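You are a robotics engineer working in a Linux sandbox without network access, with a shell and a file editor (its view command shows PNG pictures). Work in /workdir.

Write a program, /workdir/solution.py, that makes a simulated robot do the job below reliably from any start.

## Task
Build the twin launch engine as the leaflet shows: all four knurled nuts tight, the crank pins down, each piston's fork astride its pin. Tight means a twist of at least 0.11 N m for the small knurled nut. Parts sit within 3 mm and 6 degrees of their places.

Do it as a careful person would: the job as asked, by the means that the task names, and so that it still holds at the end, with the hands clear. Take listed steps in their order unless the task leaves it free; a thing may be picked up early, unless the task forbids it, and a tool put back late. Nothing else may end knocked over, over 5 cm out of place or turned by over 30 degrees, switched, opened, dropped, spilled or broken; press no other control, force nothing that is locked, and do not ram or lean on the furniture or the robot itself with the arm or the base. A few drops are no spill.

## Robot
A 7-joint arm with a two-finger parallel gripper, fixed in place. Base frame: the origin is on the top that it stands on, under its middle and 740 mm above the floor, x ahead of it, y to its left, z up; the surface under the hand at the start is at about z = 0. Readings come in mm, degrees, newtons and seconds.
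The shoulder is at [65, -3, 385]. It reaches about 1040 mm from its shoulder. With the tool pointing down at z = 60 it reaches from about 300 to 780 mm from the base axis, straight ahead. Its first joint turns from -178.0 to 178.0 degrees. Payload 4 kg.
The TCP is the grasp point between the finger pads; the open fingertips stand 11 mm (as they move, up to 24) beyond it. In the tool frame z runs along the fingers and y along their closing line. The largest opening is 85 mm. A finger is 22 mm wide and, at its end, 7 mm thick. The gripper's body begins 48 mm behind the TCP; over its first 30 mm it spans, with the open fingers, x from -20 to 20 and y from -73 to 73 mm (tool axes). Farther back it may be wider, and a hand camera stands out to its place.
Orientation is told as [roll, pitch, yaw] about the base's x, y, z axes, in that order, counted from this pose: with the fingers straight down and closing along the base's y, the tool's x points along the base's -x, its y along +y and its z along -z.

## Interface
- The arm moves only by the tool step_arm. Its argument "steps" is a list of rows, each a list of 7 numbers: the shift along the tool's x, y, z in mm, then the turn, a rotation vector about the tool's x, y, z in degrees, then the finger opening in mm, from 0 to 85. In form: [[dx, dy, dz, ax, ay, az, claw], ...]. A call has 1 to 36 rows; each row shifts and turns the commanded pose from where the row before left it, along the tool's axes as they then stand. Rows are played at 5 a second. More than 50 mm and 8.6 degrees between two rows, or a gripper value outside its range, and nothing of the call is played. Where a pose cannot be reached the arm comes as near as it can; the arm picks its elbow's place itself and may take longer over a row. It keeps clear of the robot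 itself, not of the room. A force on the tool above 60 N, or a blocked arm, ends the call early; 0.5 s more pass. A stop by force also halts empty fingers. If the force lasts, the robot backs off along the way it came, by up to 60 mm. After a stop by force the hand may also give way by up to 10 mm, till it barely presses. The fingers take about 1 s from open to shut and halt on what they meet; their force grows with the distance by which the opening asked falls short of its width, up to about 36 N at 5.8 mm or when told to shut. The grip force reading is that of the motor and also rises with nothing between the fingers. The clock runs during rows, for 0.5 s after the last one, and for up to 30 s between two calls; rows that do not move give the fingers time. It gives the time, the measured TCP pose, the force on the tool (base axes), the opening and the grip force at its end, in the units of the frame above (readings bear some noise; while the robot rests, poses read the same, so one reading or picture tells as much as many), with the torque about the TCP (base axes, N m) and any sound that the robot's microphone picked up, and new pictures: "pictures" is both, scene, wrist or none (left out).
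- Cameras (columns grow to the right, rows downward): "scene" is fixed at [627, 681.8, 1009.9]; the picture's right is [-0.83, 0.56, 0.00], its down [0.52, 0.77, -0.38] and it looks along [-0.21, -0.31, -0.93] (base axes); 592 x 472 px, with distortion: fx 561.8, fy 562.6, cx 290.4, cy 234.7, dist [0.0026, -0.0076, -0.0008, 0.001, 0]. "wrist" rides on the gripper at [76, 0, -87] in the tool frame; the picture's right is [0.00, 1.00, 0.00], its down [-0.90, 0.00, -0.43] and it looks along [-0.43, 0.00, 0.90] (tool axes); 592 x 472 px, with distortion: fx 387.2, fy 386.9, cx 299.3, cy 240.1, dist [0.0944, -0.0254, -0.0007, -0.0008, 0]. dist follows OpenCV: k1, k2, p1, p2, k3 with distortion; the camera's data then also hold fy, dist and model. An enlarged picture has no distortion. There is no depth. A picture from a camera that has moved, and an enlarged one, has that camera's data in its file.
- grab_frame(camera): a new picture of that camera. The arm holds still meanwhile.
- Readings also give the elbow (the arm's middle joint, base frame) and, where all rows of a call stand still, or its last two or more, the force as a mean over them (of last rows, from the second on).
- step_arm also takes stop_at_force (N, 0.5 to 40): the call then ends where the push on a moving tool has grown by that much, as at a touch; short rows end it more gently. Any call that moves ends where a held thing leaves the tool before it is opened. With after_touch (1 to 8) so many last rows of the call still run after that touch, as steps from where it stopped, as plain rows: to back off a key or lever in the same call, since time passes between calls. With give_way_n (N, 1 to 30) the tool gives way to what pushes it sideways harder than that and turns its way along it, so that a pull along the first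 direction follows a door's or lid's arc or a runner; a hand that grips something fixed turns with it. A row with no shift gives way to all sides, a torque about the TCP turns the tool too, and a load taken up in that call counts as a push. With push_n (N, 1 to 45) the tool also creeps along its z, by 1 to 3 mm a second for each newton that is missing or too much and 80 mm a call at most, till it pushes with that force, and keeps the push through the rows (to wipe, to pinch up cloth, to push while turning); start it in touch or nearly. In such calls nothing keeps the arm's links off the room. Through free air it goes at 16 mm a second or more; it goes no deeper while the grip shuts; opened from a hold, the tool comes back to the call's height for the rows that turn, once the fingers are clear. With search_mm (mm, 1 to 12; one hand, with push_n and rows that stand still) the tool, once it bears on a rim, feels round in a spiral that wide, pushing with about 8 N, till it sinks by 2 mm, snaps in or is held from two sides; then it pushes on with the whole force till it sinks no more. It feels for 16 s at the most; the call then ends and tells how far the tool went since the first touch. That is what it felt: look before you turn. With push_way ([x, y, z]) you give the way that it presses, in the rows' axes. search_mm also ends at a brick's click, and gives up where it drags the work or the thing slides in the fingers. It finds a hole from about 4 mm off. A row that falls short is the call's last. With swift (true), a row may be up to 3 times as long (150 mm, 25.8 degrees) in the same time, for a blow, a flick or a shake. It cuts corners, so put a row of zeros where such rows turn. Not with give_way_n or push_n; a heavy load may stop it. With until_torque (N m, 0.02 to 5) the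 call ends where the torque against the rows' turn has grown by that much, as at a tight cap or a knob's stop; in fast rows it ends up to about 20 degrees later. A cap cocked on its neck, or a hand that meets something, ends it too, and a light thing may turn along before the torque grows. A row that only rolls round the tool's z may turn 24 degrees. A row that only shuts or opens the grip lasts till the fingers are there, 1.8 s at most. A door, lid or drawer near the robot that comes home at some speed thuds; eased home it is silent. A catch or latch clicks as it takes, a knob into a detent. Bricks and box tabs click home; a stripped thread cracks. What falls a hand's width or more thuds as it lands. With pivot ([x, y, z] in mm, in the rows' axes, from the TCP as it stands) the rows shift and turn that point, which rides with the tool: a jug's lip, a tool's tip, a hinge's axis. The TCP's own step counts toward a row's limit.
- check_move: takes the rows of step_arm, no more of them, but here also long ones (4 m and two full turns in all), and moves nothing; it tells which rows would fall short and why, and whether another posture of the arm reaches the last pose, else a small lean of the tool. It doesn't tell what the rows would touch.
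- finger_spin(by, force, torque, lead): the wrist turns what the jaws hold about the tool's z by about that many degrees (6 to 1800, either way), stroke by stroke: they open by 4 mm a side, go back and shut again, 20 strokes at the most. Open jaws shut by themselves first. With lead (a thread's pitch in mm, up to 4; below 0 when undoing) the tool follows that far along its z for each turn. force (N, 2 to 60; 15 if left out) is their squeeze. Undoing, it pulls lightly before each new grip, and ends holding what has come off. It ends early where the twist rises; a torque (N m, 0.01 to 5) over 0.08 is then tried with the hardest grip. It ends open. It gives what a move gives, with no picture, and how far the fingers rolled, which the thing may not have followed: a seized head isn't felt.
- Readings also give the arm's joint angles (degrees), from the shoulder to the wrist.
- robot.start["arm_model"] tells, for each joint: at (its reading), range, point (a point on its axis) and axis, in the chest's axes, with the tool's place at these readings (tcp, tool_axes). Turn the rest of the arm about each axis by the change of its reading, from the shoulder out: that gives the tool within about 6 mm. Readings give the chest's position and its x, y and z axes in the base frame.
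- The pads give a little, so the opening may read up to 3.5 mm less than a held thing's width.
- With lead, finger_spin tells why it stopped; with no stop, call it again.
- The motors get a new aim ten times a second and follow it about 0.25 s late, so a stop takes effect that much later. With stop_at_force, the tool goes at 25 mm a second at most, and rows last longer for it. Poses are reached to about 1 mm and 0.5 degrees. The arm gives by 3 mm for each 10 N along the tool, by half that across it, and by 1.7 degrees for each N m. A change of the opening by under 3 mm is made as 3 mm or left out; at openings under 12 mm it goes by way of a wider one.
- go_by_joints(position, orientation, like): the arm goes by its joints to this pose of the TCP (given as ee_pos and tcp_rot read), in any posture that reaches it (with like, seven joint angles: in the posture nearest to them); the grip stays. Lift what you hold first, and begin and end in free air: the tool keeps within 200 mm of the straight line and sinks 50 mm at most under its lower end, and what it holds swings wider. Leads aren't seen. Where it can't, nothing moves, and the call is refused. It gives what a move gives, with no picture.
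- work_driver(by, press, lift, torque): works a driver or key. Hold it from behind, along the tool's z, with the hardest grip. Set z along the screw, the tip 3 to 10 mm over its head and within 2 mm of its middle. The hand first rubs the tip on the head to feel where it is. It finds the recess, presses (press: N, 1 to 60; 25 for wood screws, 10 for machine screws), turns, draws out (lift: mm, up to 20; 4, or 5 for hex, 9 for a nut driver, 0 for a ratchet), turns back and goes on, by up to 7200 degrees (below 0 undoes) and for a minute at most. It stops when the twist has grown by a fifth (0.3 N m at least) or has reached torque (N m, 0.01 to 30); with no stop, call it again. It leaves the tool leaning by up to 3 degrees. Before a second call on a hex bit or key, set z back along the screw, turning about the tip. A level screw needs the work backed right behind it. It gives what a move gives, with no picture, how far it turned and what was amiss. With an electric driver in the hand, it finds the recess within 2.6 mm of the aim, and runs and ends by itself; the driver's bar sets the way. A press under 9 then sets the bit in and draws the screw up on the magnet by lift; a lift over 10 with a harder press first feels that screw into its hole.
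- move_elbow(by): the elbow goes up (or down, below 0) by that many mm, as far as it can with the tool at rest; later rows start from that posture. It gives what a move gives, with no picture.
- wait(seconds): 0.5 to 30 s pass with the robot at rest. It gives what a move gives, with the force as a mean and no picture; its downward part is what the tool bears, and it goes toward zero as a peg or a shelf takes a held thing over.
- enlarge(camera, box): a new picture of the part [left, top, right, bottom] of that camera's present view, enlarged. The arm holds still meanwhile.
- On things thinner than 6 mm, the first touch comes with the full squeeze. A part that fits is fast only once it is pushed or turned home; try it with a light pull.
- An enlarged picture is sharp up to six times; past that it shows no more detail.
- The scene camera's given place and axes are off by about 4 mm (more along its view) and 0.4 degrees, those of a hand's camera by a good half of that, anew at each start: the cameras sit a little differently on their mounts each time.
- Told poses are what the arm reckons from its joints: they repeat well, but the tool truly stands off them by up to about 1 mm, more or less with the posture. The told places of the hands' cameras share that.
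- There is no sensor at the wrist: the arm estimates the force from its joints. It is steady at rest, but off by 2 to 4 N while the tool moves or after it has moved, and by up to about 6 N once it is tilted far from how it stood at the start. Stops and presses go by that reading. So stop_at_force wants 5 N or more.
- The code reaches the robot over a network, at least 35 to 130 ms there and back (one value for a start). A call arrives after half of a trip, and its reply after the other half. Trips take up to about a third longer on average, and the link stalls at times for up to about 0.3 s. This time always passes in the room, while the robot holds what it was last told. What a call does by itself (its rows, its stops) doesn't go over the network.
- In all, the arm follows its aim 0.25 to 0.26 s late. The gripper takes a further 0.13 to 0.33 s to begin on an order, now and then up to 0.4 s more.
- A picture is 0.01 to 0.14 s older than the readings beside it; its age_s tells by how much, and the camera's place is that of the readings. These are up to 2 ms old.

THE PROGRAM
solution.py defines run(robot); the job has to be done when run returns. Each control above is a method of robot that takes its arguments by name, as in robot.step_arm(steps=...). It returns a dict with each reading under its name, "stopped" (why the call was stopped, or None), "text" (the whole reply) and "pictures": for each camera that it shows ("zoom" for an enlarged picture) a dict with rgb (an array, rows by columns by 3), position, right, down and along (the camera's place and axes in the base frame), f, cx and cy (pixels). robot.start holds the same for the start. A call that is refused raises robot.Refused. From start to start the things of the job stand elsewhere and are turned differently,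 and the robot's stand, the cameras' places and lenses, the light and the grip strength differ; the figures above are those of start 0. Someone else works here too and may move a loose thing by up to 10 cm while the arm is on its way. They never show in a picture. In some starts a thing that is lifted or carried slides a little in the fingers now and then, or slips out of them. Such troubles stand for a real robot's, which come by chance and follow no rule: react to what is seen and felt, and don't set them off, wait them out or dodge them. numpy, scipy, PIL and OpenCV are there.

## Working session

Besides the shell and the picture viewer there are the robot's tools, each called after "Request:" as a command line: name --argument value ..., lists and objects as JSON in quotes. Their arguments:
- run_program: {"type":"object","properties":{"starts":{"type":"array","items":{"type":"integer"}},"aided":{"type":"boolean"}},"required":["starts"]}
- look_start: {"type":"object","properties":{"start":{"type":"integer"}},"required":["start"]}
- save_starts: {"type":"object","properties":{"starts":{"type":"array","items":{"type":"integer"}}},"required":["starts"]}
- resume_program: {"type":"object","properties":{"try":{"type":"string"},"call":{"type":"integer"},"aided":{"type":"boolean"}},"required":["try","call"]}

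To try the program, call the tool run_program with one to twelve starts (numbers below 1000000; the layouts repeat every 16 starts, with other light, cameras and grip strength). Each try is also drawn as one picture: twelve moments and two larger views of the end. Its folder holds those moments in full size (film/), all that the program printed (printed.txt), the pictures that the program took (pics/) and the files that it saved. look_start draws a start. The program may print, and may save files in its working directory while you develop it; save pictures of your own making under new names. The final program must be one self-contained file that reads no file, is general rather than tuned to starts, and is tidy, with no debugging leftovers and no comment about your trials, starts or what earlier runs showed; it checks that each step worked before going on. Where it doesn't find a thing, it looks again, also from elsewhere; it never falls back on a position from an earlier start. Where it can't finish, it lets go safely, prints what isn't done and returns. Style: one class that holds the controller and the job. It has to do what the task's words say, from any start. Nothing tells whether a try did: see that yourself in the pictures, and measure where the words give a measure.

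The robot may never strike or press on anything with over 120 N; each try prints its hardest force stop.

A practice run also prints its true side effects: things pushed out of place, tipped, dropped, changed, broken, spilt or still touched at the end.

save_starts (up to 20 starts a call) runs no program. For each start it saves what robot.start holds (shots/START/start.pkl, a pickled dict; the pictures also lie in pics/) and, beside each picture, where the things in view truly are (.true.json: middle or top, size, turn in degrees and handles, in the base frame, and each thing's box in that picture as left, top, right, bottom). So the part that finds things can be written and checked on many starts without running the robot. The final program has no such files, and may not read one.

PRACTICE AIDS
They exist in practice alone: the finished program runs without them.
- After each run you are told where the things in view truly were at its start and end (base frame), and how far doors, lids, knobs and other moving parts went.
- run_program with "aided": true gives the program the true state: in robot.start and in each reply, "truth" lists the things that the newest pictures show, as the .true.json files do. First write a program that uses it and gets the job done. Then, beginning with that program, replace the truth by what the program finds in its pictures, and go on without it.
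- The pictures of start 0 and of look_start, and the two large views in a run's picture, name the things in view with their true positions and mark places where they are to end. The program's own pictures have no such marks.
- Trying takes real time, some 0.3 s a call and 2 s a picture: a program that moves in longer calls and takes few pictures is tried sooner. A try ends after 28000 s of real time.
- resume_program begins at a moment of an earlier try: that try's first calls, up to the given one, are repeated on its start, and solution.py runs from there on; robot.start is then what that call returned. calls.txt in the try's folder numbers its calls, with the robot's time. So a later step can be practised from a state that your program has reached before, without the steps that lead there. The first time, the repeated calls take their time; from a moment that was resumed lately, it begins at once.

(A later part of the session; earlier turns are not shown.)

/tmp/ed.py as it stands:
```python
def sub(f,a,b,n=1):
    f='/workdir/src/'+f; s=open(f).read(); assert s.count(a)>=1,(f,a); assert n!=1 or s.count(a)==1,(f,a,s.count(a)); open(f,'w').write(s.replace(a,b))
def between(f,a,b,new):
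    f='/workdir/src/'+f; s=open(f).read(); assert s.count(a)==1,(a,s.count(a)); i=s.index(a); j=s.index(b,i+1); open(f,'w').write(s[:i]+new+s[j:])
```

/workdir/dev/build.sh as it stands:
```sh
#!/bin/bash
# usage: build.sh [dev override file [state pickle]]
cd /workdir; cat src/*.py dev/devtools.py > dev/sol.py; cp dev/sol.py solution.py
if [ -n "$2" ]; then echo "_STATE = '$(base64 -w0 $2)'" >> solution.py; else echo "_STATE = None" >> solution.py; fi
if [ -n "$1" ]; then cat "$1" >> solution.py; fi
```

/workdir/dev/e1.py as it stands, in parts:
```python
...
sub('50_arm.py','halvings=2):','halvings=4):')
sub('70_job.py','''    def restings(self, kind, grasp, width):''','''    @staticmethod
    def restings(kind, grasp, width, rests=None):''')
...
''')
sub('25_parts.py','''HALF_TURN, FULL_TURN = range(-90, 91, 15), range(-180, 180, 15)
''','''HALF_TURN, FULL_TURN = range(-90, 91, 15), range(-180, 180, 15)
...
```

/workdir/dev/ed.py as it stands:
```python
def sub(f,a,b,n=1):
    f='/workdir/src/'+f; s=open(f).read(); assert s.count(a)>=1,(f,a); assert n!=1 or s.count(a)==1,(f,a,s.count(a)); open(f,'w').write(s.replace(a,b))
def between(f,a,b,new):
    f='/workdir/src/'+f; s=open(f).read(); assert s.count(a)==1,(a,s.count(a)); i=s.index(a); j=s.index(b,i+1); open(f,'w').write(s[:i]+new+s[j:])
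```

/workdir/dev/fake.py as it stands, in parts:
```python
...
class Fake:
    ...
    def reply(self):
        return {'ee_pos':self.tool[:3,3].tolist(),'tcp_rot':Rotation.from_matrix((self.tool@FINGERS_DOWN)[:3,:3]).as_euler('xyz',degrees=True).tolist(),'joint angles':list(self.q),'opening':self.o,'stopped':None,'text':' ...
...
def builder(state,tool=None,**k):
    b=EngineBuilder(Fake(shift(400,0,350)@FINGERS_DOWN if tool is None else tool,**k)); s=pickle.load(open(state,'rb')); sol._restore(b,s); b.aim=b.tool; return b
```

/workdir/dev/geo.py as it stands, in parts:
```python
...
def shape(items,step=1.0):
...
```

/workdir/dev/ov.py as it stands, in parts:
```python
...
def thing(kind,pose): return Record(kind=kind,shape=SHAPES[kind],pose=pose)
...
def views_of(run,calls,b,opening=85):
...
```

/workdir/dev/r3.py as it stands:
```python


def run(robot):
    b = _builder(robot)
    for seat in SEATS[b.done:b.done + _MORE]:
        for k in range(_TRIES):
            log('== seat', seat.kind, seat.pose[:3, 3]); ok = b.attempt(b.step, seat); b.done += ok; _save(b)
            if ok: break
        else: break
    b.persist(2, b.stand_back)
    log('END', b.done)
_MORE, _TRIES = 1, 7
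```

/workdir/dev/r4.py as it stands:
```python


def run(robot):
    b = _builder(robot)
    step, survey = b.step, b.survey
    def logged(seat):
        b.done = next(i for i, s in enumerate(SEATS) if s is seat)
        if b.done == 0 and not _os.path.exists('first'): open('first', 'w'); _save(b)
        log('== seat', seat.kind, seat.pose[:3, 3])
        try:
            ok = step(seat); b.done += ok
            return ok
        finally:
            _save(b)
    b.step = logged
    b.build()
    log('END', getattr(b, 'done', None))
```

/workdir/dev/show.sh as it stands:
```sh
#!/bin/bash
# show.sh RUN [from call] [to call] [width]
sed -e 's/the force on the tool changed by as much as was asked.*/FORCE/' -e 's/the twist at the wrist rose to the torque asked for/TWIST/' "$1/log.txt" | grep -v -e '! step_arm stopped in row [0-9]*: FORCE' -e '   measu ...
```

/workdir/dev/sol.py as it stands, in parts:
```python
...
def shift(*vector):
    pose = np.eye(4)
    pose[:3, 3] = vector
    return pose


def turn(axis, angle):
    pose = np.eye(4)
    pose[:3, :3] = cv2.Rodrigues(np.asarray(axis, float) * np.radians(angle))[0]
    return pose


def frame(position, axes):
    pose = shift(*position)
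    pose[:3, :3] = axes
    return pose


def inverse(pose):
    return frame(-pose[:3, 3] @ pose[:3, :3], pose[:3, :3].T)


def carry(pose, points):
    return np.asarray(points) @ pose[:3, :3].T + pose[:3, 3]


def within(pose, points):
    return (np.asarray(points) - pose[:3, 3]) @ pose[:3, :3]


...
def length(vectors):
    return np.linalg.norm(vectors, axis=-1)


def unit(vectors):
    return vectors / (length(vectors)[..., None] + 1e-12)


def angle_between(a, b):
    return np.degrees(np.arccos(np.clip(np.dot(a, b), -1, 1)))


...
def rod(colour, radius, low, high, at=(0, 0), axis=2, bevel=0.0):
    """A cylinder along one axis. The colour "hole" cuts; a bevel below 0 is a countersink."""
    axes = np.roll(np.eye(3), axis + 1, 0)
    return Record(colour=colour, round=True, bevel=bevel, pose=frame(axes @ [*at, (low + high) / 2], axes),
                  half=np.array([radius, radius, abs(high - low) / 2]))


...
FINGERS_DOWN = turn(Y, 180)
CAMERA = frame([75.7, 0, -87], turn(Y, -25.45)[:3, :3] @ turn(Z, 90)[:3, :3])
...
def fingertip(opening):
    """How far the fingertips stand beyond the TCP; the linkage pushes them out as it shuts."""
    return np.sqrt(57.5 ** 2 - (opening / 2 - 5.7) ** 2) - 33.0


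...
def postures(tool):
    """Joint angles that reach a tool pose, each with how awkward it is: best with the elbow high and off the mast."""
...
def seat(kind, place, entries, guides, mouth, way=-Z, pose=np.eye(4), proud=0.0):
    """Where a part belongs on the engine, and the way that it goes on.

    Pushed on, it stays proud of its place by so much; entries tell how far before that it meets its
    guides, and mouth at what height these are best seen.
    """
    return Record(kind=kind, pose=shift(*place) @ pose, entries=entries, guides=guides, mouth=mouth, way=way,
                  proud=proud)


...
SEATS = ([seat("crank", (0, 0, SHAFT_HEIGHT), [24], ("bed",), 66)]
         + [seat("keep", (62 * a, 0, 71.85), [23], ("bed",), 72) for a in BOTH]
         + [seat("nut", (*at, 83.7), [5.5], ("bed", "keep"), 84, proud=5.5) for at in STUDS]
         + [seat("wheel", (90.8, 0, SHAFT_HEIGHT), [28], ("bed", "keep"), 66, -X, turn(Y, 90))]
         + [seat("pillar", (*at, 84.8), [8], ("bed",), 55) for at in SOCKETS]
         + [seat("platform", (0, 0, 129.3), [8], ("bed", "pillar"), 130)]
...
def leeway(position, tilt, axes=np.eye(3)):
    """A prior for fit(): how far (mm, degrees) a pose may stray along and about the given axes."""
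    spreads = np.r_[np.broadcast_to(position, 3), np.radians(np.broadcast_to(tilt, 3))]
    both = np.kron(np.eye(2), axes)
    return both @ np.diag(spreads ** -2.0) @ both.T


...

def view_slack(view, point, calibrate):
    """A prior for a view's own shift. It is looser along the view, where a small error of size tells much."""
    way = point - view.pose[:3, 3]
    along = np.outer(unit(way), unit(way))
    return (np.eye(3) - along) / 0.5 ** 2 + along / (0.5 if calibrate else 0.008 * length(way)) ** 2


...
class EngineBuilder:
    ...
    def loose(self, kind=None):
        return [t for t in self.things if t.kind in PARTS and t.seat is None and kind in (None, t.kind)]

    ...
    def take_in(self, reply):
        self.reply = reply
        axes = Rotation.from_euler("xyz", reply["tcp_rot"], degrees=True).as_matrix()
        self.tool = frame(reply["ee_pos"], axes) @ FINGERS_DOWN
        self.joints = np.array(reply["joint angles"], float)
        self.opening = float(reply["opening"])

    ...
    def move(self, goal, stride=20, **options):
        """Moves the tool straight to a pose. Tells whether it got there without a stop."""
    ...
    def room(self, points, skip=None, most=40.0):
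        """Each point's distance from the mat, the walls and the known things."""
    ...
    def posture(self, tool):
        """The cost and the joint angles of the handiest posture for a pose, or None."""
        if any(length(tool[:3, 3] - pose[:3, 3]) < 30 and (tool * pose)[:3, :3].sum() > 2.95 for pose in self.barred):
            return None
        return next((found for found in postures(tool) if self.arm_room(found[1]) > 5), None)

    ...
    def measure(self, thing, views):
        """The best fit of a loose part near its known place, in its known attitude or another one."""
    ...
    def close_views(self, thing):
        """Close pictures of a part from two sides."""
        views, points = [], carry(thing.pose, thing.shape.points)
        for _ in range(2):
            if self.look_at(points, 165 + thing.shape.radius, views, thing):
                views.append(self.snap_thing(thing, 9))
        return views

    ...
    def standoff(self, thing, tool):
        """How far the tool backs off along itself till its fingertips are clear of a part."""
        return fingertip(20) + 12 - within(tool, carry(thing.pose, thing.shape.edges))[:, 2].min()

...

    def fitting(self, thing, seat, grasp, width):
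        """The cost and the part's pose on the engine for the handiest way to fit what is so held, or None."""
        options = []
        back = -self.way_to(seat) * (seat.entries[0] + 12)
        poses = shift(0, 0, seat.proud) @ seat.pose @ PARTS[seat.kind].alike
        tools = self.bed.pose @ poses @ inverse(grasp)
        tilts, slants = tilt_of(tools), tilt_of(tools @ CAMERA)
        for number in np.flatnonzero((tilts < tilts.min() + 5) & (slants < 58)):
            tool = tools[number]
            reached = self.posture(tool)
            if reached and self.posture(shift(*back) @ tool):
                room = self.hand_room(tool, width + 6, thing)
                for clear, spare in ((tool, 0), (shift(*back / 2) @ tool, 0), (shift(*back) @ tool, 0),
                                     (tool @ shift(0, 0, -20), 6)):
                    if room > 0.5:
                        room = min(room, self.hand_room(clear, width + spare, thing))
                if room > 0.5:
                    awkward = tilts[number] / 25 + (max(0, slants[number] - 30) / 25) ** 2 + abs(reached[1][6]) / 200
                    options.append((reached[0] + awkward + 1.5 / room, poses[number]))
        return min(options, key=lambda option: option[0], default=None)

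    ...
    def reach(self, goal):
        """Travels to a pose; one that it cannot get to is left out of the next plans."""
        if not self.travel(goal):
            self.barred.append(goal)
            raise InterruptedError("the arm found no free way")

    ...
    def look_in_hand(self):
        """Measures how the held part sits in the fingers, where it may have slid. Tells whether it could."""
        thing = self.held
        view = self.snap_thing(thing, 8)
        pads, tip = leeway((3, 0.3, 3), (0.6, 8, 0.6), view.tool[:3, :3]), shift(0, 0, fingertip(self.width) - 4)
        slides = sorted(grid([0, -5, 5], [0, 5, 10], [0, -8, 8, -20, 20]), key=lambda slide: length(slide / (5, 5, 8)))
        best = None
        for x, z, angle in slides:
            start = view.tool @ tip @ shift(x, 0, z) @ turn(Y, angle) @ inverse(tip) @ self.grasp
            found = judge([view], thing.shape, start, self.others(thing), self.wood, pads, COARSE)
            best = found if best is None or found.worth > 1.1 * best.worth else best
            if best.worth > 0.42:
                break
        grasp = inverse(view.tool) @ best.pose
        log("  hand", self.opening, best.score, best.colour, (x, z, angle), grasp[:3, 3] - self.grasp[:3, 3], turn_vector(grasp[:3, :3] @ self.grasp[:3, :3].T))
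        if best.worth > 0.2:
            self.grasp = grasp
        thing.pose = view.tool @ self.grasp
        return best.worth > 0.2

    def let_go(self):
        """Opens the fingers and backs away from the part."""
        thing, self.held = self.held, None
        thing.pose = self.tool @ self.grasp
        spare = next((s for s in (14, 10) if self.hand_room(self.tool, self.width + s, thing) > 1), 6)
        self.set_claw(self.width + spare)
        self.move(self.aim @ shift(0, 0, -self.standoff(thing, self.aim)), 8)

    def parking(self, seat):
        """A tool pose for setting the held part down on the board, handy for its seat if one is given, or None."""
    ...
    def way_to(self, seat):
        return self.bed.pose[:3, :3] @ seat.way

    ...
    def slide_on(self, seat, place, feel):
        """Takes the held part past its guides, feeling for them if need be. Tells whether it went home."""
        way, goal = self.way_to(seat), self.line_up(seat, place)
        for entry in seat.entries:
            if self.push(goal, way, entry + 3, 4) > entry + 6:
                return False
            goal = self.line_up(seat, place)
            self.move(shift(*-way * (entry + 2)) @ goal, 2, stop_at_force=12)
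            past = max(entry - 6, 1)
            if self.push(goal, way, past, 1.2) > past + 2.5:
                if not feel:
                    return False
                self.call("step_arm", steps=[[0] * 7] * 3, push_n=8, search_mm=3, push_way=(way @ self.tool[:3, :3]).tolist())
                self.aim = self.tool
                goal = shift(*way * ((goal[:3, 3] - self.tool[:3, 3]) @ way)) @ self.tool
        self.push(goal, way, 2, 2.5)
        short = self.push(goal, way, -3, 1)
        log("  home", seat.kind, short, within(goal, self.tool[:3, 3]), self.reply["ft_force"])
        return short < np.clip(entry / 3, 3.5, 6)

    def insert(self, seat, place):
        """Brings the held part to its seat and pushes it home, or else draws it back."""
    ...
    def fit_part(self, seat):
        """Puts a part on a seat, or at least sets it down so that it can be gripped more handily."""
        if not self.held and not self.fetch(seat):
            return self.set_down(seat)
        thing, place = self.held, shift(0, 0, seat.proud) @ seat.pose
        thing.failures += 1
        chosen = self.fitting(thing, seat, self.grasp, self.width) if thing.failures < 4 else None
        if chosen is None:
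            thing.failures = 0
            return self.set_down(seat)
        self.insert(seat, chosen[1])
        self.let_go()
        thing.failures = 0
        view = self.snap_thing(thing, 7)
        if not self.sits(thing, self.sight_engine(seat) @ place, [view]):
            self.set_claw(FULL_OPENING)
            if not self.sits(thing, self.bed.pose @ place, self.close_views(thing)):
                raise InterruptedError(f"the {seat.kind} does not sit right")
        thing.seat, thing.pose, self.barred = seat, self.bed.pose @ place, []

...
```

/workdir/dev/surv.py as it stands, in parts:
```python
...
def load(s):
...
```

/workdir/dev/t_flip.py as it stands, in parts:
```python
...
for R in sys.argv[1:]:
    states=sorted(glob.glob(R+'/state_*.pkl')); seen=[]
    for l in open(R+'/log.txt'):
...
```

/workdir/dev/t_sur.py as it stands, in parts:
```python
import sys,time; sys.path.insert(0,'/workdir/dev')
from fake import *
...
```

```bash
cd /workdir/dev; export OMP_NUM_THREADS=1 OPENBLAS_NUM_THREADS=1; cat > /tmp/e2.py <<'E'
import sys; sys.path.insert(0,'/workdir/dev')
from ed import *
sub('70_job.py','''    def fitting(self, thing, seat, grasp, width):
        """The cost and the part's pose on the engine for the handiest way to fit what is so held, or None."""
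''','''    def fitting(self, thing, seat, grasp, width, short=0.0):
        """The cost and the part's pose on the engine for the handiest way to fit what is so held, or None.

        The hand needs room till the part is at most so far short of its seat.
        """
''')
sub('70_job.py','''            tool = tools[number]
            reached = self.posture(tool)
            if reached and self.posture(shift(*back) @ tool):
''','''            tool = shift(0, 0, short) @ tools[number]
            reached = self.posture(tool)
            if reached and self.posture(shift(*back) @ tool):
''')
sub('70_job.py','''        chosen = self.fitting(thing, seat, self.grasp, self.width) if thing.failures < 4 else None
        if chosen is None:
''','''        hold = thing, seat, self.grasp, self.width
        chosen = thing.failures < 4 and (self.fitting(*hold) or self.fitting(*hold, seat.drop))
        if not chosen:
''')
sub('70_job.py','''        return short < np.clip(entry / 3, 3.5, 6)
''','''        return short < np.clip(entry / 3, 3.5, 6)
''')
sub('25_parts.py','''    Pushed on, it stays proud of its place by so much; entries tell how far before that it meets its
    guides, and mouth at what height these are best seen.
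    """
    return Record(kind=kind, pose=shift(*place) @ pose, entries=entries, guides=guides, mouth=mouth, way=way,
                  proud=proud)
''','''    Pushed on, it stays proud of its place by so much; entries tell how far before that it meets its
    guides, and mouth at what height these are best seen. It may drop the last bit by its own weight.
    """
    return Record(kind=kind, pose=shift(*place) @ pose, entries=entries, guides=guides, mouth=mouth, way=way,
                  proud=proud, drop=-way[2] * min(entries[-1] / 4, 5))
''')
sub('70_job.py','''        pads, tip = leeway((3, 0.3, 3), (0.6, 8, 0.6), view.tool[:3, :3]), shift(0, 0, fingertip(self.width) - 4)
''','''        pads, tip = leeway((3, 0.3, 3), (0.6, 8, 0.6), view.tool[:3, :3]), shift(0, 0, fingertip(self.width) - 4)
        if thing.kind in ("piston", "pillar"):
            pads = pads + end_on(view, thing)
''')
sub('30_sight.py','''def view_slack(''','''def end_on(view, thing):
    """A prior that keeps a rod from sliding along itself in a view that can hardly tell whether it has."""
    sight = unit(carry(thing.pose, thing.shape.middle) - view.pose[:3, 3])
    spread = 0.08 + 40 * length(np.cross(sight, thing.pose[:3, 2])) ** 3
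    return leeway((np.inf, np.inf, spread), np.inf, thing.pose[:3, :3])


def view_slack(''')
E
python /tmp/e2.py; cd ..; dev/build.sh dev/r4.py; cd dev
cat > t77c.py <<'E'
from fake import *
import sol
run='../runs/052_start77'
for st,insp,call in (('0990',(995,998),1008),('1015',(1020,1023),1033),('1115',(1120,1123),1133),('0963',(968,971),981),('0936',(941,944),954)):
    b=builder(run+f'/state_{st}.pkl'); t=b.loose('piston')[0]
    vs=views_of(run,insp,b); vh=views_of(run,[call],b,8)[0]
    t.pose=b.measure(t,vs).pose
    t.pose=shift(0,0,22)@t.pose
    b.held,b.width,b.grasp=t,8,inverse(vh.tool)@t.pose
    b.snap_thing=lambda *a: vh
    g=b.grasp; 
    print('angle',angle_between(carry(t.pose,t.shape.middle)-vh.pose[:3,3],-t.pose[:3,2]))
    b.look_in_hand()
    keep=sol.end_on; sol.end_on=lambda *a:0; b.grasp=g; t.pose=vh.tool@g; b.look_in_hand(); sol.end_on=keep
E
python t77c.py | grep -v measure; ls -d ../runs/047* ../runs/04[3-6]*
```

```text
angle 0.0
  hand 85.00 0.50 0.99 (0 0 0) [1.18 0.06 -1.78] [0.03 -0.05 -0.10]
  hand 85.00 0.51 1.00 (0 0 0) [3.11 -0.01 -3.29] [0.11 0.17 0.04]
angle 0.0
  hand 85.00 0.50 1.00 (0 0 0) [1.08 -0.29 -2.30] [-0.15 -0.01 -0.06]
  hand 85.00 0.52 1.00 (0 0 0) [3.23 -0.36 -3.98] [-0.06 0.24 0.09]
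angle 0.0
  hand 85.00 0.54 1.00 (0 0 0) [0.54 0.03 0.52] [-0.13 -0.13 -0.19]
  hand 85.00 0.57 1.00 (0 0 0) [2.79 0.01 -2.10] [-0.08 0.03 -0.10]
angle 0.0
  hand 85.00 0.59 1.00 (0 0 0) [0.48 0.23 -2.16] [0.19 -0.78 0.02]
  hand 85.00 0.59 1.00 (0 0 0) [2.23 0.17 -3.43] [0.19 -0.54 0.14]
angle 0.0
  hand 85.00 0.45 1.00 (0 0 0) [-7.76 0.14 -0.94] [-0.01 -3.36 0.11]
  hand 85.00 0.46 1.00 (0 0 0) [-7.81 0.14 -1.01] [-0.01 -3.43 0.11]
../runs/043_start58
../runs/044_start58
../runs/045_start60
../runs/046_start60
../runs/047_start66
../runs/047_start67
../runs/047_start68
../runs/047_start69
../runs/047_start70
../runs/047_start74
../runs/047_start75
../runs/047_start76
```

```bash
cd /workdir/dev; export OMP_NUM_THREADS=1 OPENBLAS_NUM_THREADS=1; cat > t_way.py <<'E'
import sys,time,glob
from fake import *
import sol
sol.log=lambda *a:None
seed=int(sys.argv[1])
for run in sys.argv[2:]:
    states={}
    for f in sorted(glob.glob(run+'/state_*.pkl')):
        s=pickle.load(open(f,'rb')); states.setdefault(s['done'],f)
    b=builder(states[0]); rng=np.random.default_rng(seed+int(run.split('start')[1])); out=[]; t0=time.time()
    b.snap_thing=lambda thing,m=0: Record(pose=b.tool@CAMERA)
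    b.grip_holds=lambda: True
    def claw(o): b.claw=b.robot.o=b.opening=float(min(o,85))
    b.set_claw=claw
    for i,seat in enumerate(SEATS):
        if not b.loose(seat.kind): out.append(f'{i}{seat.kind}:none'); continue
        t=min(b.loose(seat.kind), key=lambda t: (t.failures, length(t.pose[:3, 3] - b.kit[:3, 3])))
        if seat.kind in ('nut','keep','head','cylinder'):
            for _ in range(30):
                a=rng.uniform(0,360); p=shift(*carry(turn(Z,a),[rng.uniform(30,100),0,0]))@t.pose; p=frame(p[:3,3],(turn(Z,rng.uniform(-40,40))@p)[:3,:3])
                k=within(b.kit,p[:3,3])
                if abs(k[0])<370-10 and -180<k[1]<110 and b.room(carry(p,t.shape.points)+6*Z,t).min()>4: t.pose=p; break
        at=within(b.kit,t.pose[:3,3]).round()[:2]; trail=[]
        for attempt in range(8):
            try:
                if not b.held:
                    claw(85)
                    if len(b.close_views(t))<2: trail.append('views<2')
                    plan=b.plan(t,seat)
                    if plan is None: trail.append('NOPLAN'); b.barred=[]; 
                    if plan is None and attempt>1: break
                    if plan is None: continue
                    claw(plan.opening); b.reach(plan.tool@shift(0,0,-b.standoff(t,plan.tool))); b.move(plan.tool)
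                    claw(plan.width); b.held,b.grasp,b.width=t,inverse(plan.tool)@t.pose,plan.width
                    stowed = b.room(carry(shift(0, 0, 12) @ t.pose, t.shape.points)).min() < 2
                    b.move(shift(0,0,22+10*stowed)@b.aim)
                    direct=plan.direct
                ch=direct and b.fitting(t,seat,b.grasp,b.width)
                if not ch:
                    tool=b.parking(seat)
                    if tool is None: trail.append('NOPARK'); continue
                    b.reach(shift(0,0,25)@tool); b.move(tool); b.let_go(); trail.append('park'); continue
                way=b.way_to(seat); b.reach(shift(*-way*(seat.entries[0]+12))@b.bed.pose@ch[1]@inverse(b.grasp)); b.move(b.bed.pose@ch[1]@inverse(b.grasp)); b.let_go()
                t.seat=seat; b.barred=[]; break
            except InterruptedError as e:
                trail.append('WAY-held' if b.held else 'WAY')
        if t.seat is None: trail.append('FAILED'); b.held=None; t.seat=seat; b.barred=[]; b.robot.tool=shift(450,0,350)@FINGERS_DOWN; b.robot.q=postures(b.robot.tool)[0][1]; b.take_in(b.robot.reply()); b.aim=b.tool
        t.pose=b.bed.pose@seat.pose
        if trail: out.append(f'{i}{seat.kind}{at}:'+','.join(trail))
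    print(run.split('/')[-1],'%.0fs'%(time.time()-t0),' | '.join(out),flush=True)
E
(timeout 560 python t_way.py 0 ../runs/052_start{77,78,79,80,81,84,85,87} > /tmp/w1.txt 2>&1 &) ; timeout 560 python t_way.py 0 ../runs/052_start{88,89,91,92} ../runs/047_start{66,67,70,74} > /tmp/w2.txt 2>&1; sleep 5; cat /tmp/w1.txt /tmp/w2.txt
```

```text
052_start77 87s 2keep[-349. -193.]:park
052_start78 65s 
052_start79 72s 
052_start80 135s 5nut[-377.   43.]:park
052_start81 57s 
052_start84 115s 2keep[-393.   11.]:park,park
052_start88 313s 3nut[-178.  -53.]:NOPLAN,NOPLAN,NOPLAN,FAILED
052_start89 106s 14cylinder[395. -38.]:park
052_start91 108s 
```

```bash
cd /workdir; pkill -f t_way.py; cat /tmp/w1.txt | tail -3; dev/build.sh dev/r3.py runs/052_start77/state_0963.pkl; sed -n 961,965p runs/052_start77/calls.txt
```

```text
052_start80 135s 5nut[-377.   43.]:park
052_start81 57s 
052_start84 115s 2keep[-393.   11.]:park,park
961 2127.2 s step_arm
962 2128.9 s step_arm
963 2130.3 s step_arm
964 2132.4 s step_arm
965 2134.0 s step_arm
```

Request:
resume_program --try "052_start77" --call 963

```text
start 77: the program ran to its end; ended at 2227 s after 53 calls; force stops 0; side effects: none; picture: runs/053_start77/film.png
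truly, at the start (base frame, mm): bright twin crank middle [374.0, 510.0, 30.0], turned 180.0 degrees; brass bearing keep middle [725.0, 563.0, 16.0], turned 177.0 degrees; brass bearing keep middle [621.0, 399.0, 18.0], turned -156.0 degrees; maroon disc wheel middle [205.0, 441.0, 48.0], turned -160.0 degrees; turned pillar middle [578.0, 463.0, 61.0], turned 180.0 degrees; turned pillar middle [578.0, 413.0, 61.0], turned 180.0 degrees; turned pillar middle [531.0, 463.0, 61.0], turned 180.0 degrees; turned pillar middle [531.0, 413.0, 61.0], turned 180.0 degrees; maroon cylinder platform middle [637.0, 313.0, 24.0], turned 180.0 degrees; lagged cylinder middle [133.0, 356.0, 38.0], turned 4.0 degrees; fork-ended piston middle [180.0, 320.0, 87.0], turned -180.0 degrees; brass gland head middle [177.0, 265.0, 23.0], turned 139.0 degrees; lagged cylinder middle [15.0, 320.0, 38.0], turned 169.0 degrees; fork-ended piston middle [90.0, 320.0, 87.0], turned 180.0 degrees; brass gland head middle [73.0, 366.0, 23.0], turned 8.0 degrees; small knurled nut middle [616.0, 472.0, 18.0], turned 8.0 degrees
truly, at the end (base frame, mm): bright twin crank middle [362.0, 370.0, 62.0], turned 180.0 degrees; brass bearing keep middle [313.0, 370.0, 72.0], turned 180.0 degrees; brass bearing keep middle [437.0, 370.0, 72.0], turned 179.0 degrees; maroon disc wheel middle [284.0, 370.0, 65.0], turned 180.0 degrees; turned pillar middle [332.0, 349.0, 85.0], turned -45.0 degrees; turned pillar middle [332.0, 391.0, 85.0], turned -165.0 degrees; turned pillar middle [418.0, 349.0, 85.0], turned 131.0 degrees; turned pillar middle [418.0, 391.0, 85.0], turned 179.0 degrees; maroon cylinder platform middle [375.0, 370.0, 129.0], turned 180.0 degrees; lagged cylinder middle [399.0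, 370.0, 153.0], turned -27.0 degrees; fork-ended piston middle [398.0, 370.0, 123.0], turned 0.0 degrees; brass gland head middle [177.0, 265.0, 23.0], turned 139.0 degrees; lagged cylinder middle [351.0, 370.0, 153.0], turned -37.0 degrees; fork-ended piston middle [351.0, 370.0, 123.0], turned 176.0 degrees; brass gland head middle [73.0, 366.0, 23.0], turned 8.0 degrees; small knurled nut middle [437.0, 391.0, 84.0], turned 21.0 degrees
```

```bash
cd /workdir; dev/show.sh runs/053_start77 0 2000 150 | head -30; dev/build.sh dev/r3.py runs/052_start81/state_0765.pkl
```

```text
966 == seat piston [24.0 0.00 48.0]
974 inspect piston 2 [206.6 -98.6 19.52] 88.28 0.38 0.98 (6.12 4.23)
974 plan (12.64 True 8 15 30.31)
979   pre 0.48 0.49 [-0.98 0.34 0.00]
981   closed 8.10 8 37.50
984   hand 8.10 0.58 0.99 (0 0 0) [-0.22 0.87 -2.24] [0.05 -0.63 -0.32]
986   ref 4 [69.0 15.00 -1.00 85.0 0.00 75.0 -5.00] [15.00 11.00 -0.00 124.0 102.0 -59.0 -52.0]
987   ref 3 [43.0 13.00 0.00 105.0 46.0 8.00 -24.0] [15.00 11.00 -0.00 124.0 102.0 -59.0 -52.0]
992   hand 8.10 0.42 1.00 (0 0 0) [1.99 0.02 5.47] [-0.08 2.08 -0.03]
993   guide 0.47 243.10 [0.58 0.95 -0.00]
996   hand 8.10 0.44 1.00 (0 0 0) [0.06 -0.07 0.18] [-0.05 0.08 0.04]
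997   guide 0.44 210.60 [0.63 0.92 -0.00]
1002   hand 8.10 0.51 1.00 (0 0 0) [0.06 0.00 0.99] [-0.02 0.24 -0.03]
1003   guide 0.35 218.11 [0.19 -0.44 -0.00]
1007   stop [1.12 -0.04 -0.66] (0.90 -0.70 1.50)
1008   home piston 1.10 [1.01 0.07 -0.47] (2.60 -1.10 9.00)
1013   guide 0.42 772.88 [0.43 0.04 0.00]
1013   sits 0.53 0.87 [0.28 -0.84 1.21] 1.45 0.06 0.53 0.53 100.41
1014 END 17
```

Request:
resume_program --try "052_start81" --call 765

```text
start 81: the program ran to its end; ended at 1882 s after 83 calls; force stops 0; side effects: none; picture: runs/054_start81/film.png
truly, at the start (base frame, mm): bright twin crank middle [560.0, 326.0, 30.0], turned 90.0 degrees; brass bearing keep middle [532.0, 8.0, 18.0], turned -175.0 degrees; brass bearing keep middle [495.0, 60.0, 18.0], turned 90.0 degrees; maroon disc wheel middle [607.0, 416.0, 48.0], turned -162.0 degrees; turned pillar middle [513.0, 122.0, 61.0], turned 90.0 degrees; turned pillar middle [463.0, 122.0, 61.0], turned 90.0 degrees; turned pillar middle [513.0, 169.0, 61.0], turned 90.0 degrees; turned pillar middle [463.0, 169.0, 61.0], turned 90.0 degrees; maroon cylinder platform middle [363.0, 63.0, 24.0], turned 90.0 degrees; lagged cylinder middle [555.0, 568.0, 38.0], turned 90.0 degrees; fork-ended piston middle [370.0, 520.0, 87.0], turned 90.0 degrees; brass gland head middle [450.0, 534.0, 23.0], turned 71.0 degrees; lagged cylinder middle [364.0, 658.0, 38.0], turned -149.0 degrees; fork-ended piston middle [370.0, 610.0, 87.0], turned 90.0 degrees; brass gland head middle [533.0, 707.0, 13.0], turned 56.0 degrees; small knurled nut middle [590.0, 208.0, 18.0], turned 87.0 degrees
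truly, at the end (base frame, mm): bright twin crank middle [420.0, 338.0, 62.0], turned 90.0 degrees; brass bearing keep middle [420.0, 387.0, 72.0], turned -90.0 degrees; brass bearing keep middle [420.0, 263.0, 72.0], turned 90.0 degrees; maroon disc wheel middle [420.0, 416.0, 65.0], turned -90.0 degrees; turned pillar middle [399.0, 368.0, 85.0], turned 62.0 degrees; turned pillar middle [441.0, 368.0, 85.0], turned -119.0 degrees; turned pillar middle [399.0, 282.0, 85.0], turned -118.0 degrees; turned pillar middle [441.0, 282.0, 85.0], turned 33.0 degrees; maroon cylinder platform middle [420.0, 325.0, 129.0], turned 90.0 degrees; lagged cylinder middle [420.0, 301.0, 153.0], turned -145.0 degrees; fork-ended piston middle [370.0, 520.0, 87.0], turned 90.0 degrees; brass gland head middle [450.0, 534.0, 23.0], turned 71.0 degrees; lagged cylinder middle [420.0, 349.0, 153.0], turned -39.0 degrees; fork-ended piston middle [370.0, 610.0, 87.0], turned 90.0 degrees; brass gland head middle [533.0, 708.0, 13.0], turned 56.0 degrees; small knurled nut middle [441.0, 263.0, 84.0], turned 39.0 degrees
```

```bash
cd /workdir; dev/build.sh dev/r4.py; rm -rf bak/src_055; cp -r src bak/src_055
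```

```text
(no output)
```

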